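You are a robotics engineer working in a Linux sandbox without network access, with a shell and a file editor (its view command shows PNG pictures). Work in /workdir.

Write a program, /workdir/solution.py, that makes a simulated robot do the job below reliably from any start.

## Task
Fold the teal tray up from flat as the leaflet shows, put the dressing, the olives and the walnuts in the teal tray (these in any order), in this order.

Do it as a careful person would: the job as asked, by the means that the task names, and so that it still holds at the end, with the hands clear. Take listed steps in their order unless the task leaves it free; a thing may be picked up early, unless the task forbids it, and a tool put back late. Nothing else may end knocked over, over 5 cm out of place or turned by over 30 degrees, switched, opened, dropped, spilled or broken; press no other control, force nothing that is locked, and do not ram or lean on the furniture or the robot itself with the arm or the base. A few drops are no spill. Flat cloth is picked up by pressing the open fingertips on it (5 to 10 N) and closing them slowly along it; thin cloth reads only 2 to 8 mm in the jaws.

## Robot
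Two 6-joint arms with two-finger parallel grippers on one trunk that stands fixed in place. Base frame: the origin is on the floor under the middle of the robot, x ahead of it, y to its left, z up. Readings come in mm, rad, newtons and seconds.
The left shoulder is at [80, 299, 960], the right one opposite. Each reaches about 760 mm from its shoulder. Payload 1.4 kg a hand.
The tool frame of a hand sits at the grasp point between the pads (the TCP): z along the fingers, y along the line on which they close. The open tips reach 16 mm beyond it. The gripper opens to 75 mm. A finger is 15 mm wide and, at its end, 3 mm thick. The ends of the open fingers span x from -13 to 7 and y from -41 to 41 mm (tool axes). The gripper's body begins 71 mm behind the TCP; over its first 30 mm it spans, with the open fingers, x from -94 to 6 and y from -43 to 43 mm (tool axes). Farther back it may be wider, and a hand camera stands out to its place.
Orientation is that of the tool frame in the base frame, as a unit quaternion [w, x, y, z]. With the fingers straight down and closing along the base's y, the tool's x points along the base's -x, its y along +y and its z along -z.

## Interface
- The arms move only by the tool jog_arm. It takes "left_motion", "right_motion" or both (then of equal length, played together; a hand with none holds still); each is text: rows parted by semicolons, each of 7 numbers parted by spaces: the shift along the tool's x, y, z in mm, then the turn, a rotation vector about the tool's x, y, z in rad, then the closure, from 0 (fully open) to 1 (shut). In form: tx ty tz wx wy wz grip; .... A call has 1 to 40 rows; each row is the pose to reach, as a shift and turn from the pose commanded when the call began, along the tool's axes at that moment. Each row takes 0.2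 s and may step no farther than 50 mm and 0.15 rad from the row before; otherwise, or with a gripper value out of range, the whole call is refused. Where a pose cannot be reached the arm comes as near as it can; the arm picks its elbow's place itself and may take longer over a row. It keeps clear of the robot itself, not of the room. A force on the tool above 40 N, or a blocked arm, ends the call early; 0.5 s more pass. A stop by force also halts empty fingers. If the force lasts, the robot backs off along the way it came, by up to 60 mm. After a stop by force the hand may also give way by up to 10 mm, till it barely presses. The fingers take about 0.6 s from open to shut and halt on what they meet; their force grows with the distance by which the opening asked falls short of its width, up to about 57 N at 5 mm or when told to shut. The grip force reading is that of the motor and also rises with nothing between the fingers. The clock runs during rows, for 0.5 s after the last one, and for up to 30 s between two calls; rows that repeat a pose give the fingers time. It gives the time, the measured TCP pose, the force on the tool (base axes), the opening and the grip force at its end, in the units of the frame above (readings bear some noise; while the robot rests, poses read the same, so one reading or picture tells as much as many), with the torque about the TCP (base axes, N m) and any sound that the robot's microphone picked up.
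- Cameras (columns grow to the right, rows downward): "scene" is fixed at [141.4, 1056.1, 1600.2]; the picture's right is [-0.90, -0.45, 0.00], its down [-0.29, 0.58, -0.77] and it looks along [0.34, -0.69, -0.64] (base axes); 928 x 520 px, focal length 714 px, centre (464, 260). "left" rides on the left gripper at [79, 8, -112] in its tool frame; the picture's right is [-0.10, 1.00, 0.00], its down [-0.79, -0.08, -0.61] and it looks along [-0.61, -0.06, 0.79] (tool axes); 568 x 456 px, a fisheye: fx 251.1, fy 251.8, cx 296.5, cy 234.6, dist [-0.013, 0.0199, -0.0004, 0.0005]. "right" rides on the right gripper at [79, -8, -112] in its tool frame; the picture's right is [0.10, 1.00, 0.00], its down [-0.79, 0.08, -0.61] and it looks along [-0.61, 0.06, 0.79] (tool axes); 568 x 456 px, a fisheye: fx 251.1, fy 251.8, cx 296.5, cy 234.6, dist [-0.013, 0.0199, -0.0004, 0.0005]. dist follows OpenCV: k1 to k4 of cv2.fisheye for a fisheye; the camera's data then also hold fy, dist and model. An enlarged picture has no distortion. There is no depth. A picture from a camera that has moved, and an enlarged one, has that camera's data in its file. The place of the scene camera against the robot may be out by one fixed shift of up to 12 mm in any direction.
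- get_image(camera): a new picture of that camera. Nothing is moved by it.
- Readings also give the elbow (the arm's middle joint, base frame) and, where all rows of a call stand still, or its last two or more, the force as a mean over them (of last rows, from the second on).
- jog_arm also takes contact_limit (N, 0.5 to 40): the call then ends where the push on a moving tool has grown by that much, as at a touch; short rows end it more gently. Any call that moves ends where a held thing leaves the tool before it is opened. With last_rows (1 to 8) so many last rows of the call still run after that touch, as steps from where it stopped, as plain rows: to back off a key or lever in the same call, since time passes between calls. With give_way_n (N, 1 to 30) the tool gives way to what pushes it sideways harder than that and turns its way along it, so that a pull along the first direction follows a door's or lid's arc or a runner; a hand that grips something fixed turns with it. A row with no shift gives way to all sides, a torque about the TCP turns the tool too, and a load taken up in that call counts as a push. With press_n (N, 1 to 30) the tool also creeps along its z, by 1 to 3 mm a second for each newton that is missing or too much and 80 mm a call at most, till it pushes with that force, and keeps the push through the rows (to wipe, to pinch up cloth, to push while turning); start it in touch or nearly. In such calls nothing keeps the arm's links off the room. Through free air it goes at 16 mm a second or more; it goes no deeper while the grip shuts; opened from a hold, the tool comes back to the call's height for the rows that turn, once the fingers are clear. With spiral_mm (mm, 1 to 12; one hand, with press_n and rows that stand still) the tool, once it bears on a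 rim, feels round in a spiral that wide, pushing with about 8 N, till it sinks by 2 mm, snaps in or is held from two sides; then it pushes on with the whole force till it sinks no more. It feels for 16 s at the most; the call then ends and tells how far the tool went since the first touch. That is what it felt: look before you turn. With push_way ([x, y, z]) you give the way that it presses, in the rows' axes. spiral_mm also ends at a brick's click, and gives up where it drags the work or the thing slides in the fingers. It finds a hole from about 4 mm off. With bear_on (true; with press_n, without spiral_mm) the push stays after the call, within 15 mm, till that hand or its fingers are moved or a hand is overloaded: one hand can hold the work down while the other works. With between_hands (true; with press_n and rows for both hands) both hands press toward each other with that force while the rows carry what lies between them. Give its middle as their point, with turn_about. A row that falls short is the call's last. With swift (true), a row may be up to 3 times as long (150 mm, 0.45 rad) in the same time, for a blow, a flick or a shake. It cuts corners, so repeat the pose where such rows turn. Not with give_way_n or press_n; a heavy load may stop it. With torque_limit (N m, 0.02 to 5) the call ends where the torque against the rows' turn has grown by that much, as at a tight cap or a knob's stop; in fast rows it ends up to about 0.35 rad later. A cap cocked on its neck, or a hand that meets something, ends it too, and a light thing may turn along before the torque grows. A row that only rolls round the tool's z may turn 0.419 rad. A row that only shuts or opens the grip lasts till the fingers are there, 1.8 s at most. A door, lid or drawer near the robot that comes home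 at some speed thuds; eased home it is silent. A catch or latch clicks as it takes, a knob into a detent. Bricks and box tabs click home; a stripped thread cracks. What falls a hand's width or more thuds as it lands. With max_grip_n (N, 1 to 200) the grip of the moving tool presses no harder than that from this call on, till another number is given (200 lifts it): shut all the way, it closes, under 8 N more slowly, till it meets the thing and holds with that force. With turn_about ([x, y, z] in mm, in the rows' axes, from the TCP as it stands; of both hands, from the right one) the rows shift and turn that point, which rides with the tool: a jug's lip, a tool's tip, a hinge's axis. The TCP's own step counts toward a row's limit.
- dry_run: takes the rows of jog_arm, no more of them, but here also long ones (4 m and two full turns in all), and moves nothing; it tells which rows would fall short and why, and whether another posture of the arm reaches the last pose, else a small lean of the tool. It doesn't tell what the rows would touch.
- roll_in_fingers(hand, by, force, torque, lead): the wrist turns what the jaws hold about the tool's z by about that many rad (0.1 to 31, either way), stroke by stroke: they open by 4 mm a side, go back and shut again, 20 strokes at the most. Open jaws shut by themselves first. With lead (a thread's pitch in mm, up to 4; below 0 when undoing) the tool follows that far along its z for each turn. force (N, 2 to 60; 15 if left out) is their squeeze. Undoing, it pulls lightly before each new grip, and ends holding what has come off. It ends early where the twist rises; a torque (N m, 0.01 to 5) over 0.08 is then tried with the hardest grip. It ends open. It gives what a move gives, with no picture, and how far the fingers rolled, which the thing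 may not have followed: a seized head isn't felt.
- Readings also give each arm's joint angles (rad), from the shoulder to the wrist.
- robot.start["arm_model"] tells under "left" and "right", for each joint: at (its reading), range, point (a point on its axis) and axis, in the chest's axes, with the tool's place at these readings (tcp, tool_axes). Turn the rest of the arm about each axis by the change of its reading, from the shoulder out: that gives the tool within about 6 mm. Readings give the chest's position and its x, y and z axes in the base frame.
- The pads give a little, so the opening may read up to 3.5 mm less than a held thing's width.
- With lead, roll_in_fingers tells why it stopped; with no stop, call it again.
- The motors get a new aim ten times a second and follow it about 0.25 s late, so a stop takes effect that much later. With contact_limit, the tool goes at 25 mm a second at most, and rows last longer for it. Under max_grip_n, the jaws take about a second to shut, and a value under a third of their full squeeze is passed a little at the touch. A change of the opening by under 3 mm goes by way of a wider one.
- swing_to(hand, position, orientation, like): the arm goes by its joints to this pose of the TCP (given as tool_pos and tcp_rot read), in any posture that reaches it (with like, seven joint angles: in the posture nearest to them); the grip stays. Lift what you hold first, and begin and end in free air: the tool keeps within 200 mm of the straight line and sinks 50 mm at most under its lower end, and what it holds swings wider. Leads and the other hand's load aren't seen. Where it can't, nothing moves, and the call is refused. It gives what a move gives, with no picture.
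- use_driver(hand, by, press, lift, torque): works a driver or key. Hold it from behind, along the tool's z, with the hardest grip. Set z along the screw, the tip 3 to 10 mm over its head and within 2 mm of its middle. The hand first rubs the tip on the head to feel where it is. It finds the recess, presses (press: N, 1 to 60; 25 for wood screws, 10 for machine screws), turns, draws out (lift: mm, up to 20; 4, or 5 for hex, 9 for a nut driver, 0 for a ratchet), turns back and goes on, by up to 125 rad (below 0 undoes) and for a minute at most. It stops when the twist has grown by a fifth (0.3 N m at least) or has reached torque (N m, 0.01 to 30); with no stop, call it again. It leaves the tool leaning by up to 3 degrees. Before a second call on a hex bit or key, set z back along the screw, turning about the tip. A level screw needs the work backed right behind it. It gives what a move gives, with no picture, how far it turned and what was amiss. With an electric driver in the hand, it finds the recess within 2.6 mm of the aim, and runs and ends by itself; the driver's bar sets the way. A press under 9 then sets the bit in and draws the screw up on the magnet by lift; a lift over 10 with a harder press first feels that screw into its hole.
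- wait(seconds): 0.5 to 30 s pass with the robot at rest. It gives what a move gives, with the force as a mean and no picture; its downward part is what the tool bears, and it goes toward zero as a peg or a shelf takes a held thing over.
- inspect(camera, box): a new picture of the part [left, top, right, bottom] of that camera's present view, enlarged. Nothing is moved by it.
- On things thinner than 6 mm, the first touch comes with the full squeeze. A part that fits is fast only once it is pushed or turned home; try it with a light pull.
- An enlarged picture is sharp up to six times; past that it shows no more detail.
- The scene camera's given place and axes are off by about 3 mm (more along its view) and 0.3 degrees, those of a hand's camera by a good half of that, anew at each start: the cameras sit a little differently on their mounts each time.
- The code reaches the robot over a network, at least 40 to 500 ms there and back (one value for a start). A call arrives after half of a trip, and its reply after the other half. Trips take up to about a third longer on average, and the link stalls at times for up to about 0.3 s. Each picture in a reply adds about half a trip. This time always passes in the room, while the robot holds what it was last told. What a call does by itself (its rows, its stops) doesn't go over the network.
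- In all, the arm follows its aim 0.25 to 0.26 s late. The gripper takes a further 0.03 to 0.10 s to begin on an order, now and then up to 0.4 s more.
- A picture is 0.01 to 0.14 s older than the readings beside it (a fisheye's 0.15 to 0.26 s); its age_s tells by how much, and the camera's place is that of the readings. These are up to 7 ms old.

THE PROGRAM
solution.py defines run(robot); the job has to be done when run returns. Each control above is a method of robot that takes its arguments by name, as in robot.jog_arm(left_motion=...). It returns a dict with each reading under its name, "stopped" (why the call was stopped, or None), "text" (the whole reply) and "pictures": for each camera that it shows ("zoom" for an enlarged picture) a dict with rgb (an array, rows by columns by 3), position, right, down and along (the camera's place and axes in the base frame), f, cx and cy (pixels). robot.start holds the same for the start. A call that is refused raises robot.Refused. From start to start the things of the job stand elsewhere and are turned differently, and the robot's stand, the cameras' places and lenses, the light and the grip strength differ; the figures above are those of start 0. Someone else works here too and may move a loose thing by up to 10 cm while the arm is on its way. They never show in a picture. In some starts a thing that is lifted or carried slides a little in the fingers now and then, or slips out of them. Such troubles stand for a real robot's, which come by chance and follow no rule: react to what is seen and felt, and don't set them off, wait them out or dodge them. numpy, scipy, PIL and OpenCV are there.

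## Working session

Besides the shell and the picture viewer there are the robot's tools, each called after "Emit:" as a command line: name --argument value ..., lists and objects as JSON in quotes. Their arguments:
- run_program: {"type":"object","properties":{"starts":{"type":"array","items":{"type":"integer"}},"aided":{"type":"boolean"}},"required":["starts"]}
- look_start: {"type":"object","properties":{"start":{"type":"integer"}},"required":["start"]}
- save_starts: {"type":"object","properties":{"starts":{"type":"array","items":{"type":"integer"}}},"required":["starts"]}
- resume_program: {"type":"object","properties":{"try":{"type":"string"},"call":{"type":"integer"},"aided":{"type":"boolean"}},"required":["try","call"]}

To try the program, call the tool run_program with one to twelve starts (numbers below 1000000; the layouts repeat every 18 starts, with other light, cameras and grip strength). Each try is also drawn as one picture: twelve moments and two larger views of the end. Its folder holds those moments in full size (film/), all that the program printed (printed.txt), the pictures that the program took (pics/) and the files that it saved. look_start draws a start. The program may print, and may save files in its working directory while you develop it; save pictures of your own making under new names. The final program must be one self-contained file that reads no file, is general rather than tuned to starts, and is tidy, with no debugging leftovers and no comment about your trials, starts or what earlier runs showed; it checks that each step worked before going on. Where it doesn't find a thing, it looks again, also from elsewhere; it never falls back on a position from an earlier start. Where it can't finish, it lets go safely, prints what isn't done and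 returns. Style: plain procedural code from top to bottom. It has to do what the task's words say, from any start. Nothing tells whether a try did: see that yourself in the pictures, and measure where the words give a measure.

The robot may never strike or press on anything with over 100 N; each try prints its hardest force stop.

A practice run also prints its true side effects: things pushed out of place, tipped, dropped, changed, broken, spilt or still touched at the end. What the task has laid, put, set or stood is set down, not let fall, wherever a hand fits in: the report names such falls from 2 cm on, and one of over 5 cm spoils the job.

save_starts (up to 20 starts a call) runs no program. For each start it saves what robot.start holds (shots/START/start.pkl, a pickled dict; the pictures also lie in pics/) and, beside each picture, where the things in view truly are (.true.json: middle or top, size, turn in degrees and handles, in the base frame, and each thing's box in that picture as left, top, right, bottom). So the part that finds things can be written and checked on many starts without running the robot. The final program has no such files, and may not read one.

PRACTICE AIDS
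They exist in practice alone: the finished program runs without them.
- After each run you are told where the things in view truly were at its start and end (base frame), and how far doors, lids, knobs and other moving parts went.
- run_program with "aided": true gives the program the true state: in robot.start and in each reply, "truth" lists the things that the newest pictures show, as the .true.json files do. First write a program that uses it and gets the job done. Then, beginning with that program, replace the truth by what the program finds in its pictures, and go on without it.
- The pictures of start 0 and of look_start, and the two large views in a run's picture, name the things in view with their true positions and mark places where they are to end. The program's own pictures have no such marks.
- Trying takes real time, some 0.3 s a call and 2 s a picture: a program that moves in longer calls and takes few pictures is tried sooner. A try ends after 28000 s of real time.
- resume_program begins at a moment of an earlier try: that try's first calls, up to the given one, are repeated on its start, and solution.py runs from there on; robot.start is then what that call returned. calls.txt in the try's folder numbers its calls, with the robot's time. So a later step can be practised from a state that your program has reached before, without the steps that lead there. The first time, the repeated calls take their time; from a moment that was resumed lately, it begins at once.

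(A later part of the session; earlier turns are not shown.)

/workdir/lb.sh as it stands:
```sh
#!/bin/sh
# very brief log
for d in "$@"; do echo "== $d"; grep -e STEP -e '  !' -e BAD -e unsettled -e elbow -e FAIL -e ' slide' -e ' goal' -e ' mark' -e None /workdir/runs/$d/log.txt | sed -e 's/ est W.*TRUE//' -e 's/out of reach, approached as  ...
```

Emit:
run_program --starts '[108,110,113,114,117,122,123,125]' --aided true

```text
start 108: the program ran to its end; ended at 966 s after 506 calls; force stops 0; side effects: none; picture: runs/085_start108/film.png
truly, at the start (base frame, mm): teal tray middle [541.0, 275.0, 741.0], turned -98.0 degrees; dressing middle [450.0, -109.0, 796.0], turned 48.0 degrees; teal tray inside top [545.0, 275.0, 742.0], turned -98.0 degrees; olives middle [528.0, -95.0, 790.0], turned 56.0 degrees; walnuts middle [607.0, -81.0, 783.0], turned 64.0 degrees; teal tray right front ear middle [460.0, 163.0, 741.0], turned to 0.0 degrees (shut 90.0, open 0.0); teal tray front wall middle [475.0, 285.0, 741.0], turned to -0.0 degrees (shut 90.0, open 0.0); teal tray right outer wall middle [524.0, 150.0, 741.0], turned to 0.0 degrees (shut 90.0, open 0.0); teal tray right wall top middle [521.0, 127.0, 741.0], turned to -0.0 degrees (shut 90.0, open 0.0); teal tray right inner wall middle [518.0, 104.0, 741.0], turned to -0.0 degrees (shut 90.0, open 0.0); teal tray left front ear middle [494.0, 406.0, 741.0], turned to 0.0 degrees (shut 90.0, open 0.0); teal tray right back ear middle [589.0, 145.0, 741.0], turned to 0.0 degrees (shut 90.0, open 0.0); teal tray back wall middle [608.0, 266.0, 741.0], turned to -0.0 degrees (shut 90.0, open 0.0); teal tray left outer wall middle [559.0, 401.0, 741.0], turned to 0.0 degrees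 (shut 90.0, open 0.0); teal tray left wall top middle [562.0, 424.0, 741.0], turned to -0.0 degrees (shut 90.0, open 0.0); teal tray left inner wall middle [565.0, 447.0, 741.0], turned to -0.0 degrees (shut 90.0, open 0.0)
truly, at the end (base frame, mm): teal tray middle [427.0, 176.0, 741.0], turned -105.0 degrees; dressing middle [430.0, 223.0, 786.0], turned 90.0 degrees; teal tray inside top [431.0, 175.0, 742.0], turned -105.0 degrees; olives middle [420.0, 164.0, 780.0], turned 101.0 degrees; walnuts middle [409.0, 117.0, 773.0], turned 111.0 degrees; teal tray left wall top middle [455.0, 276.0, 783.0], turned to 88.8 degrees (shut 90.0, open 0.0); teal tray left outer wall middle [455.0, 278.0, 762.0], turned to 89.3 degrees (shut 90.0, open 0.0); teal tray left inner wall middle [454.0, 273.0, 763.0], turned to 90.3 degrees (shut 90.0, open 0.0); teal tray front wall middle [383.0, 188.0, 762.0], turned to 91.1 degrees (shut 90.0, open 0.0); teal tray right wall top middle [399.0, 76.0, 783.0], turned to 89.3 degrees (shut 90.0, open 0.0); prep board middle [528.0, -95.0, 746.0], turned 100.0 degrees; teal tray right outer wall middle [399.0, 74.0, 762.0], turned to 89.3 degrees (shut 90.0, open 0.0); teal tray right inner wall middle [400.0, 78.0, 763.0], turned to 89.7 degrees (shut 90.0, open 0.0); teal tray back wall middle [471.0, 164.0, 762.0], turned to 90.5 degrees (shut 90.0, open 0.0)
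truly, parts that move: teal tray right front ear turns from 90 (shut) to 0 (open) degrees: 0 at the start, -27.7 to 167.1 on the way, 89.4 at the end; teal tray front wall turns from 90 (shut) to 0 (open) degrees: -0 at the start, -0 to 149.2 on the way, 91.1 at the end; teal tray right outer wall turns from 90 (shut) to 0 (open) degrees: 0 at the start, -0.1 to 90.7 on the way, 89.3 at the end; teal tray right wall top turns from 90 (shut) to 0 (open) degrees: -0 at the start, -0 to 103.2 on the way, 89.3 at the end; teal tray right inner wall turns from 90 (shut) to 0 (open) degrees: -0 at the start, -0 to 105.9 on the way, 89.7 at the end; teal tray left front ear turns from 90 (shut) to 0 (open) degrees: 0 at the start, -27.7 to 168.2 on the way, 89.4 at the end; teal tray right back ear turns from 90 (shut) to 0 (open) degrees: 0 at the start, -3.9 to 168 on the way, 89.4 at the end; teal tray back wall turns from 90 (shut) to 0 (open) degrees: -0 at the start, -0 to 139.3 on the way, 90.5 at the end

start 110: the program ran to its end; ended at 818 s after 402 calls; force stops 0; side effects: none; picture: runs/085_start110/film.png
truly, at the start (base frame, mm): teal tray middle [413.0, 118.0, 741.0], turned -82.0 degrees; dressing middle [659.0, -130.0, 796.0], turned -46.0 degrees; teal tray inside top [417.0, 118.0, 742.0], turned -82.0 degrees; olives middle [667.0, -209.0, 790.0], turned -38.0 degrees; walnuts middle [675.0, -289.0, 783.0], turned -30.0 degrees; teal tray front wall middle [347.0, 109.0, 741.0], turned to -0.0 degrees (shut 90.0, open 0.0); teal tray right inner wall middle [437.0, -53.0, 741.0], turned to -0.0 degrees (shut 90.0, open 0.0); teal tray left front ear middle [332.0, 230.0, 741.0], turned to 0.0 degrees (shut 90.0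, open 0.0); teal tray right front ear middle [365.0, -12.0, 741.0], turned to 0.0 degrees (shut 90.0, open 0.0); teal tray right wall top middle [434.0, -31.0, 741.0], turned to -0.0 degrees (shut 90.0, open 0.0); teal tray left outer wall middle [396.0, 244.0, 741.0], turned to 0.0 degrees (shut 90.0, open 0.0); teal tray right outer wall middle [431.0, -8.0, 741.0], turned to 0.0 degrees (shut 90.0, open 0.0); teal tray back wall middle [480.0, 127.0, 741.0], turned to -0.0 degrees (shut 90.0, open 0.0); teal tray left wall top middle [393.0, 267.0, 741.0], turned to -0.0 degrees (shut 90.0, open 0.0); teal tray left inner wall middle [390.0, 289.0, 741.0], turned to -0.0 degrees (shut 90.0, open 0.0); teal tray left back ear middle [461.0, 248.0, 741.0], turned to 0.0 degrees (shut 90.0, open 0.0)
truly, at the end (base frame, mm): teal tray middle [379.0, 147.0, 741.0], turned -104.0 degrees; dressing middle [367.0, 85.0, 786.0], turned 7.0 degrees; teal tray inside top [383.0, 146.0, 742.0], turned -104.0 degrees; olives middle [385.0, 203.0, 780.0], turned 23.0 degrees; walnuts middle [376.0, 145.0, 773.0], turned 38.0 degrees; teal tray left wall top middle [404.0, 248.0, 783.0], turned to 87.5 degrees (shut 90.0, open 0.0); teal tray left outer wall middle [405.0, 250.0, 762.0], turned to 89.3 degrees (shut 90.0, open 0.0); teal tray left inner wall middle [404.0, 245.0, 763.0], turned to 91.5 degrees (shut 90.0, open 0.0); teal tray right wall top middle [355.0, 46.0, 783.0], turned to 87.9 degrees (shut 90.0, open 0.0); teal tray right outer wall middle [354.0, 44.0, 762.0], turned to 89.3 degrees (shut 90.0, open 0.0); teal tray right inner wall middle [355.0, 49.0, 763.0], turned to 91.1 degrees (shut 90.0, open 0.0); teal tray right back ear middle [381.0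, 40.0, 760.0], turned to 89.3 degrees (shut 90.0, open 0.0); teal tray front wall middle [335.0, 158.0, 762.0], turned to 90.1 degrees (shut 90.0, open 0.0); teal tray back wall middle [424.0, 136.0, 762.0], turned to 89.9 degrees (shut 90.0, open 0.0); prep board middle [667.0, -209.0, 746.0], turned 6.0 degrees
truly, parts that move: teal tray front wall turns from 90 (shut) to 0 (open) degrees: -0 at the start, -0.1 to 149.6 on the way, 90.1 at the end; teal tray right inner wall turns from 90 (shut) to 0 (open) degrees: -0 at the start, -0 to 106.4 on the way, 91.1 at the end; teal tray left front ear turns from 90 (shut) to 0 (open) degrees: 0 at the start, -27.7 to 169.7 on the way, 89.4 at the end; teal tray right front ear turns from 90 (shut) to 0 (open) degrees: 0 at the start, -27.7 to 165.9 on the way, 89.4 at the end; teal tray right wall top turns from 90 (shut) to 0 (open) degrees: -0 at the start, -0 to 101.6 on the way, 87.9 at the end; teal tray left outer wall turns from 90 (shut) to 0 (open) degrees: 0 at the start, 0 to 90.3 on the way, 89.3 at the end; teal tray right outer wall turns from 90 (shut) to 0 (open) degrees: 0 at the start, 0 to 90.7 on the way, 89.3 at the end; teal tray back wall turns from 90 (shut) to 0 (open) degrees: -0 at the start, -0 to 144.9 on the way, 89.9 at the end

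start 113: the program ran to its end; ended at 198 s after 126 calls; force stops 0; side effects: none; picture: runs/085_start113/film.png
truly, at the start (base frame, mm): teal tray middle [330.0, 266.0, 741.0], turned 109.0 degrees; dressing middle [367.0, -253.0, 796.0], turned 149.0 degrees; teal tray inside top [326.0, 264.0, 742.0], turned 109.0 degrees; olives middle [338.0, -179.0, 790.0], turned 157.0 degrees; walnuts middle [309.0, -104.0, 783.0], turned 165.0 degrees; prep board middle [338.0, -179.0, 746.0], turned -159.0 degrees; teal tray left back ear middle [309.0, 128.0, 741.0], turned to 0.0 degrees (shut 90.0, open 0.0); teal tray back wall middle [267.0, 243.0, 741.0], turned to -0.0 degrees (shut 90.0, open 0.0); teal tray left inner wall middle [388.0, 102.0, 741.0], turned to -0.0 degrees (shut 90.0, open 0.0); teal tray left wall top middle [380.0, 124.0, 741.0], turned to -0.0 degrees (shut 90.0, open 0.0); teal tray right back ear middle [228.0, 359.0, 741.0], turned to 0.0 degrees (shut 90.0, open 0.0); teal tray right outer wall middle [288.0, 385.0, 741.0], turned to 0.0 degrees (shut 90.0, open 0.0); teal tray front wall middle [393.0, 288.0, 741.0], turned to -0.0 degrees (shut 90.0, open 0.0); teal tray left outer wall middle [372.0, 146.0, 741.0], turned to 0.0 degrees (shut 90.0, open 0.0); teal tray right wall top middle [280.0, 407.0, 741.0], turned to -0.0 degrees (shut 90.0, open 0.0); teal tray right front ear middle [351.0, 403.0, 741.0], turned to 0.0 degrees (shut 90.0, open 0.0)
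truly, at the end (base frame, mm): teal tray middle [328.0, 167.0, 741.0], turned 98.0 degrees; dressing middle [367.0, -253.0, 796.0], turned 149.0 degrees; teal tray inside top [325.0, 167.0, 742.0], turned 98.0 degrees; olives middle [338.0, -179.0, 790.0], turned 157.0 degrees; walnuts middle [309.0, -104.0, 783.0], turned 165.0 degrees; teal tray right front ear middle [377.0, 297.0, 741.0], turned to 0.2 degrees (shut 90.0, open 0.0); teal tray right outer wall middle [311.0, 293.0, 741.0], turned to -0.0 degrees (shut 90.0, open 0.0); teal tray right wall top middle [308.0, 316.0, 741.0], turned to 0.9 degrees (shut 90.0, open 0.0); teal tray right inner wall middle [305.0, 338.0, 741.0], turned to -0.0 degrees (shut 90.0, open 0.0); teal tray right back ear middle [247.0, 280.0, 741.0], turned to 0.2 degrees (shut 90.0, open 0.0); teal tray front wall middle [395.0, 176.0, 741.0], turned to 0.1 degrees (shut 90.0, open 0.0); teal tray back wall middle [262.0, 158.0, 741.0], turned to 0.2 degrees (shut 90.0, open 0.0); tray leaflet middle [619.0, 221.0, 873.0], turned -99.0 degrees; teal tray left front ear middle [410.0, 55.0, 741.0], turned to 0.1 degrees (shut 90.0, open 0.0); teal tray left outer wall middle [346.0, 41.0, 741.0], turned to -0.0 degrees (shut 90.0, open 0.0); prep board middle [338.0, -179.0, 746.0], turned -159.0 degrees
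truly, parts that move: teal tray left back ear turns from 90 (shut) to 0 (open) degrees: 0 at the start, 0 to 0.1 on the way, 0.1 at the end; teal tray back wall turns from 90 (shut) to 0 (open) degrees: -0 at the start, -0 to 0.2 on the way, 0.2 at the end; teal tray left inner wall turns from 90 (shut) to 0 (open) degrees: -0 at the start, -0 to -0 on the way, -0 at the end; teal tray left wall top turns from 90 (shut) to 0 (open) degrees: -0 at the start, -0 to 0.4 on the way, 0.4 at the end; teal tray right back ear turns from 90 (shut) to 0 (open) degrees: 0 at the start, 0 to 0.2 on the way, 0.2 at the end; teal tray right outer wall turns from 90 (shut) to 0 (open) degrees: 0 at the start, -0.1 to 0.1 on the way, -0 at the end; teal tray front wall turns from 90 (shut) to 0 (open) degrees: -0 at the start, -0 to 0.1 on the way, 0.1 at the end; teal tray left outer wall turns from 90 (shut) to 0 (open) degrees: 0 at the start, 0 to 0.1 on the way, -0 at the end
Not done: folding the tray, putting in the dressing, putting in the olives, putting in the walnuts (the blank could not be slid into reach)

start 114: the program ran to its end; ended at 1016 s after 423 calls; force stops 0; side effects: none; picture: runs/085_start114/film.png
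truly, at the start (base frame, mm): teal tray middle [499.0, 143.0, 741.0], turned -47.0 degrees; dressing middle [490.0, -166.0, 796.0], turned 56.0 degrees; teal tray inside top [502.0, 145.0, 742.0], turned -47.0 degrees; olives middle [566.0, -141.0, 790.0], turned 64.0 degrees; walnuts middle [642.0, -115.0, 783.0], turned 72.0 degrees; teal tray left front ear middle [367.0, 188.0, 741.0], turned to 0.0 degrees (shut 90.0, open 0.0); teal tray left wall top middle [396.0, 253.0, 741.0], turned to -0.0 degrees (shut 90.0, open 0.0); teal tray left outer wall middle [412.0, 236.0, 741.0], turned to 0.0 degrees (shut 90.0, open 0.0); teal tray left inner wall middle [381.0, 269.0, 741.0], turned to -0.0 degrees (shut 90.0, open 0.0); teal tray front wall middle [450.0, 97.0, 741.0], turned to -0.0 degrees (shut 90.0, open 0.0); teal tray left back ear middle [463.0, 277.0, 741.0], turned to 0.0 degrees (shut 90.0, open 0.0); teal tray back wall middle [548.0, 189.0, 741.0], turned to -0.0 degrees (shut 90.0, open 0.0); teal tray right front ear middle [534.0, 9.0, 741.0], turned to 0.0 degrees (shut 90.0, open 0.0); teal tray right outer wall middle [585.0, 50.0, 741.0], turned to 0.0 degrees (shut 90.0, open 0.0); teal tray right back ear middle [630.0, 98.0, 741.0], turned to 0.0 degrees (shut 90.0, open 0.0); teal tray right wall top middle [601.0, 33.0, 741.0], turned to -0.0 degrees (shut 90.0, open 0.0)
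truly, at the end (base frame, mm): teal tray middle [373.0, 146.0, 741.0], turned -104.0 degrees; dressing middle [384.0, 191.0, 786.0], turned 104.0 degrees; teal tray inside top [376.0, 145.0, 742.0], turned -104.0 degrees; olives middle [369.0, 136.0, 780.0], turned 113.0 degrees; walnuts middle [360.0, 86.0, 773.0], turned 120.0 degrees; teal tray left wall top middle [397.0, 247.0, 783.0], turned to 88.2 degrees (shut 90.0, open 0.0); teal tray left outer wall middle [398.0, 249.0, 762.0], turned to 89.3 degrees (shut 90.0, open 0.0); teal tray left inner wall middle [397.0, 244.0, 763.0], turned to 90.8 degrees (shut 90.0, open 0.0); teal tray right wall top middle [348.0, 45.0, 783.0], turned to 92.8 degrees (shut 90.0, open 0.0); teal tray right outer wall middle [347.0, 43.0, 762.0], turned to 89.3 degrees (shut 90.0, open 0.0); teal tray right inner wall middle [348.0, 48.0, 762.0], turned to 86.2 degrees (shut 90.0, open 0.0); teal tray right front ear middle [322.0, 52.0, 760.0], turned to 89.3 degrees (shut 90.0, open 0.0); teal tray front wall middle [328.0, 157.0, 762.0], turned to 89.6 degrees (shut 90.0, open 0.0); prep board middle [566.0, -141.0, 746.0], turned 108.0 degrees; teal tray back wall middle [417.0, 135.0, 762.0], turned to 90.8 degrees (shut 90.0, open 0.0)
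truly, parts that move: teal tray left front ear turns from 90 (shut) to 0 (open) degrees: 0 at the start, -25.8 to 172 on the way, 89.4 at the end; teal tray left wall top turns from 90 (shut) to 0 (open) degrees: -0 at the start, -0 to 100.9 on the way, 88.2 at the end; teal tray left outer wall turns from 90 (shut) to 0 (open) degrees: 0 at the start, -0.1 to 90.8 on the way, 89.3 at the end; teal tray left inner wall turns from 90 (shut) to 0 (open) degrees: -0 at the start, -0 to 107.3 on the way, 90.8 at the end; teal tray front wall turns from 90 (shut) to 0 (open) degrees: -0 at the start, -0.1 to 147.9 on the way, 89.6 at the end; teal tray left back ear turns from 90 (shut) to 0 (open) degrees: 0 at the start, -27.7 to 167.7 on the way, 89.4 at the end; teal tray back wall turns from 90 (shut) to 0 (open) degrees: -0 at the start, -0 to 149.4 on the way, 90.8 at the end; teal tray right front ear turns from 90 (shut) to 0 (open) degrees: 0 at the start, -25.8 to 161.4 on the way, 89.3 at the end

start 117: the program ran to its end; ended at 900 s after 426 calls; force stops 0; side effects: none; picture: runs/085_start117/film.png
truly, at the start (base frame, mm): teal tray middle [440.0, 118.0, 741.0], turned 82.0 degrees; dressing middle [433.0, -237.0, 796.0], turned 107.0 degrees; teal tray inside top [436.0, 119.0, 742.0], turned 82.0 degrees; olives middle [462.0, -163.0, 790.0], turned 115.0 degrees; walnuts middle [491.0, -88.0, 783.0], turned 123.0 degrees; teal tray back wall middle [373.0, 127.0, 741.0], turned to -0.0 degrees (shut 90.0, open 0.0); teal tray left back ear middle [359.0, 5.0, 741.0], turned to 0.0 degrees (shut 90.0, open 0.0); teal tray left outer wall middle [423.0, -8.0, 741.0], turned to -0.0 degrees (shut 90.0, open 0.0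); teal tray left wall top middle [419.0, -31.0, 741.0], turned to 0.0 degrees (shut 90.0, open 0.0); teal tray right back ear middle [391.0, 248.0, 741.0], turned to -0.0 degrees (shut 90.0, open 0.0); teal tray left inner wall middle [416.0, -53.0, 741.0], turned to 0.0 degrees (shut 90.0, open 0.0); teal tray front wall middle [506.0, 109.0, 741.0], turned to -0.0 degrees (shut 90.0, open 0.0); teal tray left front ear middle [488.0, -12.0, 741.0], turned to 0.0 degrees (shut 90.0, open 0.0); teal tray right outer wall middle [457.0, 244.0, 741.0], turned to 0.0 degrees (shut 90.0, open 0.0); teal tray right wall top middle [460.0, 267.0, 741.0], turned to -0.0 degrees (shut 90.0, open 0.0); teal tray right inner wall middle [463.0, 289.0, 741.0], turned to -0.0 degrees (shut 90.0, open 0.0)
truly, at the end (base frame, mm): teal tray middle [379.0, 195.0, 741.0], turned 75.0 degrees; dressing middle [399.0, 247.0, 786.0], turned 160.0 degrees; teal tray inside top [375.0, 196.0, 742.0], turned 75.0 degrees; olives middle [374.0, 184.0, 780.0], turned 156.0 degrees; walnuts middle [360.0, 130.0, 773.0], turned 159.0 degrees; teal tray right wall top middle [405.0, 296.0, 783.0], turned to 88.8 degrees (shut 90.0, open 0.0); teal tray right outer wall middle [405.0, 298.0, 762.0], turned to 89.3 degrees (shut 90.0, open 0.0); teal tray right inner wall middle [404.0, 293.0, 763.0], turned to 90.2 degrees (shut 90.0, open 0.0); prep board middle [462.0, -163.0, 746.0], turned 159.0 degrees; teal tray back wall middle [335.0, 206.0, 762.0], turned to 91.4 degrees (shut 90.0, open 0.0); teal tray left wall top middle [353.0, 95.0, 783.0], turned to 89.2 degrees (shut 90.0, open 0.0); teal tray front wall middle [423.0, 184.0, 762.0], turned to 90.6 degrees (shut 90.0, open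 0.0); teal tray left outer wall middle [352.0, 92.0, 762.0], turned to 89.3 degrees (shut 90.0, open 0.0); teal tray left inner wall middle [354.0, 97.0, 763.0], turned to 89.8 degrees (shut 90.0, open 0.0)
truly, parts that move: teal tray back wall turns from 90 (shut) to 0 (open) degrees: -0 at the start, -0.1 to 147.4 on the way, 91.4 at the end; teal tray left back ear turns from 90 (shut) to 0 (open) degrees: 0 at the start, -24.4 to 167.5 on the way, 89.4 at the end; teal tray left outer wall turns from 90 (shut) to 0 (open) degrees: -0 at the start, -0 to 90.7 on the way, 89.3 at the end; teal tray left wall top turns from 90 (shut) to 0 (open) degrees: 0 at the start, 0 to 100.5 on the way, 89.2 at the end; teal tray right back ear turns from 90 (shut) to 0 (open) degrees: -0 at the start, -24.4 to 170.6 on the way, 89.6 at the end; teal tray left inner wall turns from 90 (shut) to 0 (open) degrees: 0 at the start, 0 to 108.2 on the way, 89.8 at the end; teal tray front wall turns from 90 (shut) to 0 (open) degrees: -0 at the start, -0 to 148.6 on the way, 90.6 at the end; teal tray left front ear turns from 90 (shut) to 0 (open) degrees: 0 at the start, -27.4 to 172 on the way, 89.4 at the end

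start 122: the program ran to its end; ended at 1004 s after 515 calls; force stops 0; side effects: none; picture: runs/085_start122/film.png
truly, at the start (base frame, mm): teal tray middle [371.0, -4.0, 741.0], turned -76.0 degrees; dressing middle [418.0, -269.0, 796.0], turned -73.0 degrees; teal tray inside top [375.0, -3.0, 742.0], turned -76.0 degrees; olives middle [389.0, -344.0, 790.0], turned -65.0 degrees; walnuts middle [360.0, -418.0, 783.0], turned -57.0 degrees; prep board middle [389.0, -344.0, 746.0], turned -21.0 degrees; teal tray front wall middle [306.0, -20.0, 741.0], turned to -0.0 degrees (shut 90.0, open 0.0); teal tray left front ear middle [277.0, 99.0, 741.0], turned to 0.0 degrees (shut 90.0, open 0.0); teal tray left outer wall middle [340.0, 119.0, 741.0], turned to 0.0 degrees (shut 90.0, open 0.0); teal tray left wall top middle [334.0, 142.0, 741.0], turned to -0.0 degrees (shut 90.0, open 0.0); teal tray left inner wall middle [328.0, 164.0, 741.0], turned to -0.0 degrees (shut 90.0, open 0.0); teal tray back wall middle [436.0, 13.0, 741.0], turned to -0.0 degrees (shut 90.0, open 0.0); teal tray left back ear middle [404.0, 131.0, 741.0], turned to 0.0 degrees (shut 90.0, open 0.0); teal tray right front ear middle [338.0, -139.0, 741.0], turned to 0.0 degrees (shut 90.0, open 0.0); teal tray right inner wall middle [413.0, -171.0, 741.0], turned to -0.0 degrees (shut 90.0, open 0.0); teal tray right outer wall middle [402.0, -127.0, 741.0], turned to 0.0 degrees (shut 90.0, open 0.0)
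truly, at the end (base frame, mm): teal tray middle [373.0, 142.0, 741.0], turned -102.0 degrees; dressing middle [359.0, 74.0, 786.0], turned -9.0 degrees; teal tray inside top [377.0, 141.0, 742.0], turned -102.0 degrees; olives middle [370.0, 135.0, 780.0], turned -2.0 degrees; walnuts middle [380.0, 195.0, 773.0], turned 17.0 degrees; teal tray left wall top middle [395.0, 243.0, 783.0], turned to 88.7 degrees (shut 90.0, open 0.0); teal tray left outer wall middle [395.0, 245.0, 762.0], turned to 89.3 degrees (shut 90.0, open 0.0); teal tray left inner wall middle [394.0, 240.0, 763.0], turned to 90.3 degrees (shut 90.0, open 0.0); teal tray right wall top middle [352.0, 40.0, 783.0], turned to 88.8 degrees (shut 90.0, open 0.0); prep board middle [389.0, -344.0, 746.0], turned -21.0 degrees; teal tray right outer wall middle [352.0, 38.0, 762.0], turned to 89.3 degrees (shut 90.0, open 0.0); teal tray right inner wall middle [353.0, 43.0, 763.0], turned to 90.2 degrees (shut 90.0, open 0.0); teal tray right back ear middle [378.0, 35.0, 760.0], turned to 89.4 degrees (shut 90.0, open 0.0); teal tray front wall middle [329.0, 151.0, 762.0], turned to 90.9 degrees (shut 90.0, open 0.0); teal tray back wall middle [418.0, 132.0, 762.0], turned to 90.2 degrees (shut 90.0, open 0.0)
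truly, parts that move: teal tray front wall turns from 90 (shut) to 0 (open) degrees: -0 at the start, -0.3 to 149.8 on the way, 90.9 at the end; teal tray left front ear turns from 90 (shut) to 0 (open) degrees: 0 at the start, -28.4 to 172 on the way, 89.4 at the end; teal tray left outer wall turns from 90 (shut) to 0 (open) degrees: 0 at the start, -0.1 to 90.7 on the way, 89.3 at the end; teal tray left wall top turns from 90 (shut) to 0 (open) degrees: -0 at the start, -0 to 103.2 on the way, 88.7 at the end; teal tray left inner wall turns from 90 (shut) to 0 (open) degrees: -0 at the start, -0 to 108.4 on the way, 90.3 at the end; teal tray back wall turns from 90 (shut) to 0 (open) degrees: -0 at the start, -0.1 to 144 on the way, 90.2 at the end; teal tray left back ear turns from 90 (shut) to 0 (open) degrees: 0 at the start, -13.7 to 158.2 on the way, 89.4 at the end; teal tray right front ear turns from 90 (shut) to 0 (open) degrees: 0 at the start, -28.4 to 163.6 on the way, 89.4 at the end

start 123: the program ran to its end; ended at 916 s after 450 calls; force stops 0; side effects: none; picture: runs/085_start123/film.png
truly, at the start (base frame, mm): teal tray middle [482.0, 46.0, 741.0], turned -51.0 degrees; dressing middle [743.0, -198.0, 796.0], turned -138.0 degrees; teal tray inside top [485.0, 48.0, 742.0], turned -51.0 degrees; olives middle [663.0, -203.0, 790.0], turned -130.0 degrees; walnuts middle [584.0, -208.0, 783.0], turned -122.0 degrees; teal tray left front ear middle [354.0, 100.0, 741.0], turned to 0.0 degrees (shut 90.0, open 0.0); teal tray left wall top middle [388.0, 163.0, 741.0], turned to -0.0 degrees (shut 90.0, open 0.0); teal tray left outer wall middle [402.0, 145.0, 741.0], turned to 0.0 degrees (shut 90.0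, open 0.0); teal tray left inner wall middle [373.0, 181.0, 741.0], turned to -0.0 degrees (shut 90.0, open 0.0); teal tray front wall middle [429.0, 4.0, 741.0], turned to -0.0 degrees (shut 90.0, open 0.0); teal tray left back ear middle [456.0, 182.0, 741.0], turned to 0.0 degrees (shut 90.0, open 0.0); teal tray back wall middle [534.0, 88.0, 741.0], turned to -0.0 degrees (shut 90.0, open 0.0); teal tray right front ear middle [507.0, -91.0, 741.0], turned to 0.0 degrees (shut 90.0, open 0.0); teal tray right outer wall middle [561.0, -53.0, 741.0], turned to 0.0 degrees (shut 90.0, open 0.0); teal tray right wall top middle [576.0, -72.0, 741.0], turned to -0.0 degrees (shut 90.0, open 0.0); teal tray right back ear middle [609.0, -9.0, 741.0], turned to 0.0 degrees (shut 90.0, open 0.0)
truly, at the end (base frame, mm): teal tray middle [379.0, 142.0, 741.0], turned -103.0 degrees; dressing middle [366.0, 79.0, 786.0], turned -79.0 degrees; teal tray inside top [383.0, 141.0, 742.0], turned -103.0 degrees; olives middle [379.0, 141.0, 780.0], turned -71.0 degrees; walnuts middle [389.0, 190.0, 773.0], turned -65.0 degrees; teal tray left wall top middle [402.0, 243.0, 783.0], turned to 87.4 degrees (shut 90.0, open 0.0); teal tray left outer wall middle [402.0, 245.0, 762.0], turned to 89.3 degrees (shut 90.0, open 0.0); teal tray left inner wall middle [401.0, 240.0, 763.0], turned to 91.6 degrees (shut 90.0, open 0.0); teal tray right wall top middle [355.0, 41.0, 783.0], turned to 89.3 degrees (shut 90.0, open 0.0); teal tray right outer wall middle [355.0, 39.0, 762.0], turned to 89.3 degrees (shut 90.0, open 0.0); teal tray right inner wall middle [356.0, 44.0, 763.0], turned to 89.7 degrees (shut 90.0, open 0.0); teal tray front wall middle [334.0, 152.0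, 762.0], turned to 91.4 degrees (shut 90.0, open 0.0); teal tray back wall middle [423.0, 132.0, 762.0], turned to 91.4 degrees (shut 90.0, open 0.0); prep board middle [663.0, -203.0, 746.0], turned -86.0 degrees
truly, parts that move: teal tray left front ear turns from 90 (shut) to 0 (open) degrees: 0 at the start, -20.8 to 167.4 on the way, 89.7 at the end; teal tray left wall top turns from 90 (shut) to 0 (open) degrees: -0 at the start, -0 to 103.1 on the way, 87.4 at the end; teal tray left outer wall turns from 90 (shut) to 0 (open) degrees: 0 at the start, -0.1 to 90.7 on the way, 89.3 at the end; teal tray left inner wall turns from 90 (shut) to 0 (open) degrees: -0 at the start, -0 to 108.5 on the way, 91.6 at the end; teal tray front wall turns from 90 (shut) to 0 (open) degrees: -0 at the start, -0.1 to 146.2 on the way, 91.4 at the end; teal tray left back ear turns from 90 (shut) to 0 (open) degrees: 0 at the start, -24.2 to 172 on the way, 89.7 at the end; teal tray back wall turns from 90 (shut) to 0 (open) degrees: -0 at the start, -0 to 147.4 on the way, 91.4 at the end; teal tray right front ear turns from 90 (shut) to 0 (open) degrees: 0 at the start, -20.8 to 172 on the way, 89.4 at the end

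start 125: the program ran to its end; ended at 995 s after 458 calls; force stops 0; side effects: none; picture: runs/085_start125/film.png
truly, at the start (base frame, mm): teal tray middle [442.0, 24.0, 741.0], turned -36.0 degrees; dressing middle [527.0, -262.0, 796.0], turned 8.0 degrees; teal tray inside top [444.0, 27.0, 742.0], turned -36.0 degrees; olives middle [597.0, -301.0, 790.0], turned 16.0 degrees; walnuts middle [666.0, -341.0, 783.0], turned 24.0 degrees; teal tray left front ear middle [304.0, 42.0, 741.0], turned to 0.0 degrees (shut 90.0, open 0.0); teal tray left inner wall middle [302.0, 125.0, 741.0], turned to -0.0 degrees (shut 90.0, open 0.0); teal tray left wall top middle [320.0, 112.0, 741.0], turned to -0.0 degrees (shut 90.0, open 0.0); teal tray left outer wall middle [339.0, 98.0, 741.0], turned to 0.0 degrees (shut 90.0, open 0.0); teal tray left back ear middle [381.0, 148.0, 741.0], turned to 0.0 degrees (shut 90.0, open 0.0); teal tray front wall middle [403.0, -31.0, 741.0], turned to -0.0 degrees (shut 90.0, open 0.0); teal tray back wall middle [481.0, 78.0, 741.0], turned to -0.0 degrees (shut 90.0, open 0.0); teal tray right front ear middle [503.0, -101.0, 741.0], turned to 0.0 degrees (shut 90.0, open 0.0); teal tray right outer wall middle [545.0, -50.0, 741.0], turned to 0.0 degrees (shut 90.0, open 0.0); teal tray right back ear middle [580.0, 5.0, 741.0], turned to 0.0 degrees (shut 90.0, open 0.0); teal tray right wall top middle [564.0, -64.0, 741.0], turned to -0.0 degrees (shut 90.0, open 0.0)
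truly, at the end (base frame, mm): teal tray middle [374.0, 143.0, 741.0], turned -103.0 degrees; dressing middle [388.0, 195.0, 786.0], turned 72.0 degrees; teal tray inside top [378.0, 142.0, 742.0], turned -103.0 degrees; olives middle [373.0, 142.0, 780.0], turned 84.0 degrees; walnuts middle [362.0, 88.0, 773.0], turned 97.0 degrees; teal tray left wall top middle [398.0, 244.0, 783.0], turned to 88.5 degrees (shut 90.0, open 0.0); teal tray left outer wall middle [398.0, 246.0, 762.0], turned to 89.3 degrees (shut 90.0, open 0.0); teal tray left inner wall middle [397.0, 241.0, 763.0], turned to 90.5 degrees (shut 90.0, open 0.0); teal tray right wall top middle [351.0, 42.0, 783.0], turned to 91.9 degrees (shut 90.0, open 0.0); teal tray right outer wall middle [351.0, 40.0, 762.0], turned to 89.3 degrees (shut 90.0, open 0.0); teal tray right inner wall middle [352.0, 45.0, 762.0], turned to 87.1 degrees (shut 90.0, open 0.0); teal tray right back ear middle [377.0, 36.0, 760.0], turned to 89.4 degrees (shut 90.0, open 0.0); teal tray right front ear middle [325.0, 48.0, 760.0], turned to 89.3 degrees (shut 90.0, open 0.0); teal tray front wall middle [329.0, 153.0, 762.0], turned to 89.8 degrees (shut 90.0, open 0.0); teal tray back wall middle [419.0, 133.0, 762.0], turned to 90.0 degrees (shut 90.0, open 0.0); prep board middle [597.0, -301.0, 746.0], turned 60.0 degrees
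truly, parts that move: teal tray left front ear turns from 90 (shut) to 0 (open) degrees: 0 at the start, -27.7 to 167.3 on the way, 89.3 at the end; teal tray left inner wall turns from 90 (shut) to 0 (open) degrees: -0 at the start, -0 to 105.6 on the way, 90.5 at the end; teal tray left wall top turns from 90 (shut) to 0 (open) degrees: -0 at the start, -0 to 103.2 on the way, 88.5 at the end; teal tray left outer wall turns from 90 (shut) to 0 (open) degrees: 0 at the start, -0.1 to 90.7 on the way, 89.3 at the end; teal tray left back ear turns from 90 (shut) to 0 (open) degrees: 0 at the start, -25.2 to 169.1 on the way, 89.4 at the end; teal tray front wall turns from 90 (shut) to 0 (open) degrees: -0 at the start, -0.1 to 149.4 on the way, 89.8 at the end; teal tray back wall turns from 90 (shut) to 0 (open) degrees: -0 at the start, -0 to 147.8 on the way, 90 at the end; teal tray right front ear turns from 90 (shut) to 0 (open) degrees: 0 at the start, -27.7 to 167 on the way, 89.3 at the end
```

```bash
cd /workdir; head -60 runs/085_start113/log.txt | cut -c1-200; ./lb.sh 085_start108 085_start122 085_start123 | grep -v -e "mark bring" | cut -c1-140
```

```text
3 4s    look r 197 0.92  d25 [-440.  159.  312.] [0. 0.] 
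3 4s survey {'dressing': array([ 3., -8.,  1.]), 'olives': array([ 5., -5.,  1.]), 'walnuts': array([10.,  0., -5.])}
3 4s goal 174.0 345 171.46352813499382 (330 266 y109 t0) W -0 -0
5 7s    look l 189 0.97  d18 [  1. -10. 117.] [0. 0.] 
5 7s slide [ 11. -95.   0.] -17.09778454872155 (330 266 y109 t0) W -0 -0
7 9s    look l 182 0.97  d2 [  0.  -2. 109.] [ 1. -3.] 
9 11s    look l 146 0.98  d1 [ 1.  1. 16.] [ 1. -3.] 
11 17s short {'left': array([ 0.,  6., -0.])} [[-0.8, 2.4, 3.1]] (338 223 y109 t0) W 0 0
14 20s    look l 169 0.97  d56 [-54.  18. 112.] [ 1. -3.] 
16 22s    look l 189 0.97  d2 [  3.  -1. 111.] [ 1. -3.] 
16 22s slide [  4. -53.   0.] -16.935719299668307 (338 223 y109 t0) W 0 0
18 24s    look l 183 0.97  d1 [  1.  -1. 110.] [ 1. -3.] 
20 27s    look l 152 0.98  d1 [-1. -2. 17.] [ 1. -3.] 
22 32s short {'left': array([ 2.,  4., -0.])} [[-4.1, 3.4, 7.8]] (341 193 y109 t0) W 0 0
25 35s    look l 178 0.97  d27 [-25.  12. 113.] [ 1. -3.] 
25 35s slide [ -0. -25.   0.] -16.865341213633485 (341 193 y109 t0) W 0 0
27 38s    look l 205 0.96  d6 [131.  -3. 111.] [ 1. -3.] 
29 40s    look l 167 0.97  d1 [125.   1.  16.] [ 1. -4.] 
31 44s    look r 233 0.95  d13 [-129.   -8.  106.] [0. 0.] 
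33 47s    look r 204 0.96  d1 [-124.    1.   15.] [-3.  1.] 
35 52s short {'left': array([-14.,   2.,  -0.]), 'right': array([-4., -4.,  0.])} [[-1.4, -0.7, 0.6], [4.0, 4.1, 13.9]] (324 170 y103 t0) W 0 0
36 53s short {'left': array([-13.,   2.,  -0.]), 'right': array([-3., -5.,  0.])} [[0.6, 0.6, 10.4], [4.6, 3.8, 12.6]] (324 170 y103 t0) W 0 0
37 54s short {'left': array([-11.,   2.,  -0.]), 'right': array([-1., -2.,  0.])} [[2.2, -0.5, 10.0], [4.1, 4.6, 12.5]] (323 169 y102 t0) W 0 0
42 64s    look l 182 0.97  d18 [-13. -16. 103.] [ 1. -3.] 
42 64s slide [19.  0.  0.] -10.052642326063165 (322 168 y102 t0) W 0 0
44 66s    look l 203 0.96  d4 [130.  -1. 111.] [ 1. -3.] 
46 69s    look l 167 0.97  d1 [126.  -1.  15.] [ 1. -4.] 
48 72s    look r 230 0.95  d7 [-128.   -8.  106.] [-3.  0.] 
50 75s    look r 197 0.96  d1 [-125.   -2.   14.] [-3.  0.] 
52 79s short {'left': array([ 1., -1., -0.]), 'right': array([-2., -1.,  0.])} [[-6.7, -0.7, 17.9], [3.1, 3.1, 11.4]] (324 168 y101 t0) W 0 0
56 87s    look l 187 0.97  d16 [ -8. -15. 109.] [ 1. -4.] 
56 87s slide [18.  1.  0.] -8.643024901710305 (323 168 y101 t0) W 0 0
58 90s    look l 205 0.96  d4 [130.  -2. 111.] [ 1. -3.] 
60 92s    look l 170 0.97  d1 [125.   1.  17.] [ 1. -3.] 
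62 96s    look r 231 0.95  d6 [-127.   -9.  106.] [-3.  0.] 
64 99s    look r 193 0.96  d1 [-126.    0.   15.] [-3.  0.] 
66 103s short {'left': array([-9., -1., -0.]), 'right': array([-1.,  1.,  0.])} [[-5.7, -0.5, 14.2], [2.5, 1.5, 10.6]] (326 168 y100 t0) W 0 0
67 104s short {'left': array([-9., -0., -0.]), 'right': array([-1.,  0.,  0.])} [[0.3, -0.1, 7.3], [2.8, -1.6, 10.5]] (326 168 y100 t0) W 0 0
68 105s short {'left': array([-8.,  0., -0.]), 'right': array([-1.,  0.,  0.])} [[0.7, 0.4, 12.3], [4.2, 0.5, 12.1]] (326 168 y100 t0) W 0 0
73 114s    look l 188 0.97  d14 [ -7. -12. 107.] [ 1. -4.] 
73 114s slide [15.  1.  0.] -7.509286869092293 (325 168 y100 t0) W 0 0
75 116s    look l 213 0.96  d4 [130.  -2. 111.] [ 1. -3.] 
77 119s    look l 172 0.97  d2 [124.   1.  17.] [ 1. -3.] 
79 122s    look r 227 0.95  d6 [-128.   -9.  105.] [-3.  0.] 
81 125s    look r 193 0.96  d1 [-124.   -0.   16.] [-3.  0.] 
83 130s short {'left': array([-14.,  -2.,  -0.]), 'right': array([-1.,  1.,  0.])} [[-3.8, -1.3, 5.4], [2.0, 0.5, 11.8]] (327 168 y99 t0) W 0 0
84 131s short {'left': array([-14.,   0.,  -0.]), 'right': array([-0.,  0.,  0.])} [[0.2, 0.6, 9.9], [1.8, -0.5, 10.4]] (327 168 y99 t0) W 0 0
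85 132s short {'left': array([-13.,   0.,  -0.]), 'right': array([-0.,  0.,  0.])} [[2.6, 0.1, 9.9], [1.9, -0.3, 10.0]] (327 168 y99 t0) W 0 0
90 141s    look l 188 0.97  d13 [ -8. -14. 103.] [ 1. -3.] 
90 141s slide [14.  1.  0.] -6.616241406229761 (327 168 y99 t0) W 0 0
92 144s    look l 228 0.96  d4 [130.  -1. 111.] [ 1. -3.] 
94 146s    look l 174 0.97  d1 [126.   1.  16.] [ 1. -4.] 
96 150s    look r 226 0.95  d6 [-127.   -8.  105.] [-3.  0.] 
98 152s    look r 189 0.96  d1 [-126.   -1.   17.] [-3.  0.] 
100 157s short {'left': array([-6., -1., -0.]), 'right': array([1., 1., 0.])} [[-6.3, -1.2, 18.8], [0.0, -2.1, 11.4]] (328 168 y99 t0) W 0 0
101 158s short {'left': array([-6.,  0., -0.]), 'right': array([1., 1., 0.])} [[-0.6, 0.0, 11.3], [-0.3, -3.0, 11.2]] (328 168 y99 t0) W 0 0
102 159s short {'left': array([-6., -0., -0.]), 'right': array([0., 1., 0.])} [[-1.0, 0.9, 10.2], [-1.2, -2.6, 10.3]] (328 168 y99 t0) W 0 0
107 167s    look l 191 0.97  d13 [ -7. -10. 108.] [ 1. -3.] 
107 167s slide [13.  1.  0.] -6.207394510255881 (328 167 y99 t0) W 0 0
109 170s    look l 232 0.96  d4 [130.  -2. 111.] [ 1. -3.] 
== 085_start108
3 4s goal 354.0 461.0 168.15000000000003 (541 275 y82 t0) W -0 -0
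5 7s slide [ -82. -108.   -0.] 8.940341785626458 (541 275 y82 t0) W -0 -0
16 24s slide [-23. -31.  -0.] 10.360886681824724 (483 201 y81 t0) W 0 0
31 50s slide [-3. -3. -0.] 1.8796578629533798 (462 173 y89 t0) W 0 0
53 85s    elbow r 0.31
53 85s   ! ["right hand  (row 20: the arm can't take that pose from this posture; short by 5.0 mm and 0.0 rad"]
54 90s    elbow r 0.31
55 91s    elbow r 0.32
55 91s   ! ["right hand  (row 1: the arm can't take that pose from this posture; short by 6.0 mm and 0.035 rad"]
56 93s    elbow r 0.28
57 95s    elbow r 0.27
60 99s STEP ('wall', -1) (488 177 y102 t0) W 32 1
83 134s    elbow r 0.33
83 134s   ! ["right hand  (row 2: the arm can't take that pose from this posture; short by 5.0 mm and 0.0 rad)"]
84 137s    elbow r 0.27
85 138s    elbow r 0.27
86 138s STEP ('wall', 1) (487 175 y102 t0) W 33 24
87 141s    elbow r 0.27
88 142s    elbow r 0.28
88 142s   ! ["right hand  (row 1: the arm can't take that pose from this posture; short by 12.0 mm and 0.017 ra"]
90 143s    elbow r 0.27
90 143s   ! ["right hand  (row 1: the arm can't take that pose from this posture; short by 9.0 mm and 0.017 rad"]
92 144s    elbow r 0.28
92 144s   ! ["right hand  (row 1: the arm can't take that pose from this posture; short by 10.0 mm and 0.017 ra"]
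94 146s    elbow r 0.28
94 146s   ! ["right hand  (row 1: the arm can't take that pose from this posture; short by 8.0 mm and 0.017 rad"]
96 147s    elbow r 0.28
96 147s   ! ["right hand  (row 1: the arm can't take that pose from this posture; short by 20.0 mm and 0.035 ra"]
98 149s    elbow r 0.27
100 151s    elbow r 0.27
102 157s    elbow r 0.26
103 159s    elbow r 0.26
104 166s    elbow r 0.26
105 168s    elbow r 0.26
106 169s    elbow r 0.26
107 171s    elbow r 0.30
108 172s    elbow r 0.35
108 172s   ! ["right hand  (row 1: the arm can't take that pose from this posture; short by 7.0 mm and 0.0 rad)"]
108 172s    unsettled r [-33.  31.  79.] c [-28.  12.  74.] F [ 2. -3.  0.] g 0.0 
109 174s    elbow r 0.36
110 176s    elbow r 0.38
111 177s    elbow r 0.38
112 177s STEP ('wall', -1) (434 146 y126 t0) W 31 24
116 187s slide [25. 21. -0.] -34.84560329161583 (434 146 y126 t0) W 31 24
133 218s slide [ 9.  1. -0.] -9.803287712200301 (449 169 y101 t0) W 25 24
150 245s slide [ 7.  1. -0.] -5.541076645036256 (451 170 y96 t0) W 25 24
176 295s STEP ('wall', -1) (452 171 y97 t0) W 82 24
196 335s STEP ('wall', 1) (452 171 y97 t0) W 82 88 |-1 -12 o0 t1 i0 |-1 -12 o0 t1 i-0
237 410s STEP ('ear', 1, 1) (427 164 y76 t0) W 82 89 |-1 95 o0 t1 i0 |-1 -12 o1 t1 i-0
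261 455s STEP ('ear', 1, -1) (431 164 y75 t0) W 82 88 |97 94 o0 t1 i0 |-1 -12 o1 t1 i-0
305 546s STEP ('ear', 1, 1) (420 172 y75 t0) W 88 82 |-12 94 o1 t1 i-0 |94 97 o0 t1 i0
329 590s STEP ('ear', 1, -1) (424 170 y75 t0) W 89 82 |94 94 o1 t1 i-0 |94 97 o0 t1 i0
344 628s STEP ('outer', 1) (423 170 y74 t0) W 88 82 |93 94 o28 t1 i1 |94 97 o0 t1 i0
373 688s   ! ['heard: click']
381 702s STEP ('outer', 1) (424 169 y74 t0) W 88 90 |89 89 o89 t89 i90 |94 97 o0 t0 i-0
413 778s STEP ('outer', 1) (422 174 y75 t0) W 91 91 |96 94 o26 t1 i1 |89 89 o89 t89 i90
437 825s   ! ['heard: click']
445 839s STEP ('outer', 1) (425 172 y75 t0) W 91 91 |89 89 o89 t89 i90 |89 89 o89 t89 i90
450 851s mark dressing (425 172 y75 t0) W 91 91 |89 89 o89 t89 i90 |89 89 o89 t89 i90
465 884s mark olives (427 176 y75 t0) W 91 91 |89 89 o89 t89 i90 |89 89 o89 t89 i90
475 903s    elbow r 0.36
475 903s   ! ["right hand  (row 6: the arm can't take that pose from this posture; short by 14.0 mm and 0.0 rad)"]
475 903s    unsettled r [  1.   1. 114.] c [ 11.  -2. 106.] F [-2.  1. -1.] g 47.1 
476 905s    elbow r 0.36
478 908s    unsettled r [-74.   1. 160.] c [-63.  -2. 151.] F [ 3. -1. -1.] g 47.1 
481 913s    elbow r 0.27
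481 913s   ! ['right hand  (row 7: the arm is stretched; short by 9.0 mm and 0.0 rad)']
490 932s mark walnuts (427 176 y75 t0) W 90 91 |89 89 o89 t89 i90 |89 89 o89 t89 i90
505 963s    look r 154 0.43 BAD d39 [-383.  -15.  290.] [1. 3.] 
== 085_start122
3 4s goal 210.0 345 140 (371 -4 y104 t0) W -0 -0
5 7s slide [-30. 138.   0.] -9.614885271307287 (371 -4 y104 t0) W -0 -0
17 26s slide [-10.  36.   0.] -9.88796678651228 (354 100 y105 t0) W 0 0
31 49s slide [-1. -0.  0.] -0.31758848798517647 (345 136 y95 t0) W 0 0
53 91s STEP ('wall', -1) (345 135 y95 t0) W -0 -0
77 129s STEP ('wall', -1) (345 134 y95 t0) W -0 -0
95 162s STEP ('wall', -1) (346 134 y95 t0) W 0 -0
115 197s STEP ('wall', -1) (346 134 y95 t0) W 0 -0
135 232s STEP ('wall', -1) (347 132 y95 t0) W 0 0
153 264s STEP ('wall', -1) (350 133 y93 t0) W 30 1
171 296s STEP ('wall', 1) (349 133 y93 t0) W 37 23
191 334s STEP ('wall', -1) (349 133 y93 t0) W 86 23
209 372s STEP ('wall', 1) (350 133 y93 t0) W 86 89 |-1 -13 o0 t0 i-0 |-1 -13 o0 t0 i-0
246 443s STEP ('ear', 1, 1) (362 138 y78 t0) W 86 89 |-1 97 o0 t0 i-0 |-1 -13 o1 t0 i-0
272 490s STEP ('ear', 1, -1) (369 138 y77 t0) W 86 89 |89 97 o1 t0 i-0 |-1 -13 o0 t0 i-0
316 580s STEP ('ear', 1, 1) (372 143 y78 t0) W 89 86 |-13 98 o1 t0 i-0 |97 89 o0 t0 i-0
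340 626s STEP ('ear', 1, -1) (377 144 y78 t0) W 89 86 |92 98 o1 t0 i-0 |97 89 o0 t0 i-0
357 666s STEP ('outer', 1) (376 145 y78 t0) W 89 86 |91 97 o27 t1 i1 |97 89 o0 t0 i-0
386 726s   ! ['heard: click']
394 740s STEP ('outer', 1) (380 143 y78 t0) W 89 90 |89 89 o89 t89 i90 |97 89 o0 t0 i-0
428 818s STEP ('outer', 1) (370 144 y79 t0) W 90 91 |88 96 o27 t1 i1 |89 89 o89 t89 i90
455 875s   ! ['heard: click']
463 890s STEP ('outer', 1) (373 141 y78 t0) W 90 91 |89 89 o89 t89 i90 |89 89 o89 t89 i90
468 902s mark walnuts (373 141 y78 t0) W 90 91 |89 89 o89 t89 i90 |89 89 o89 t89 i90
484 938s mark olives (373 142 y78 t0) W 90 91 |89 89 o89 t89 i90 |89 89 o89 t89 i90
499 970s mark dressing (373 142 y78 t0) W 90 91 |89 89 o89 t89 i90 |89 89 o89 t89 i90
514 1001s    look r 147 0.38 BAD d29 [-341.  -46.  280.] [1. 2.] 
== 085_start123
3 4s goal 312.0 419.0 140 (482 46 y129 t0) W -0 -0
5 7s slide [-64.  95.  -0.] -36.81931497071571 (482 46 y129 t0) W -0 -0
17 26s slide [-26.  28.  -0.] -36.52417536659084 (444 113 y129 t0) W 0 0
34 58s slide [ 2.  1. -0.] -6.697621390097424 (415 140 y99 t0) W 0 0
51 86s slide [ 1.  1. -0.] -1.7356226282036005 (416 140 y94 t0) W 0 0
75 133s STEP ('wall', -1) (418 141 y95 t0) W 33 3
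93 166s STEP ('wall', 1) (416 140 y94 t0) W 37 24
116 210s STEP ('wall', -1) (416 140 y94 t0) W 88 24 |-10 0 o0 t0 i-0 |-10 0 o0 t1 i0
134 248s STEP ('wall', 1) (417 140 y95 t0) W 88 87 |-10 -8 o0 t0 i-0 |-10 -8 o0 t1 i0
173 324s STEP ('ear', 1, 1) (382 139 y77 t0) W 88 87 |-10 94 o1 t0 i-0 |-10 -8 o1 t1 i0
201 376s STEP ('ear', 1, -1) (382 139 y77 t0) W 88 87 |97 94 o0 t0 i-0 |-10 -8 o1 t1 i0
243 468s STEP ('ear', 1, 1) (382 143 y76 t0) W 87 88 |-8 95 o1 t1 i0 |94 97 o0 t0 i-0
269 517s STEP ('ear', 1, -1) (380 144 y76 t0) W 87 88 |97 95 o1 t1 i0 |94 97 o0 t0 i-0
286 559s STEP ('outer', 1) (380 145 y76 t0) W 87 88 |97 94 o27 t1 i1 |94 97 o0 t0 i-0
315 620s   ! ['heard: click']
323 635s STEP ('outer', 1) (380 143 y75 t0) W 87 90 |90 89 o89 t89 i90 |94 97 o0 t0 i-0
361 720s STEP ('outer', 1) (382 141 y77 t0) W 92 91 |97 94 o27 t1 i1 |89 90 o89 t89 i90
390 781s   ! ['heard: click']
398 796s STEP ('outer', 1) (379 142 y77 t0) W 91 91 |90 90 o89 t87 i92 |89 89 o89 t89 i90
403 808s mark walnuts (379 142 y77 t0) W 91 91 |90 90 o89 t87 i92 |89 89 o89 t89 i90
418 843s mark olives (379 142 y77 t0) W 91 91 |90 90 o89 t87 i92 |89 89 o89 t89 i90
433 877s mark dressing (379 142 y77 t0) W 91 91 |90 90 o89 t87 i92 |89 89 o89 t89 i90
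449 913s    look r 155 0.41 BAD d9 [-343.  -40.  282.] [-0.  2.] 
```

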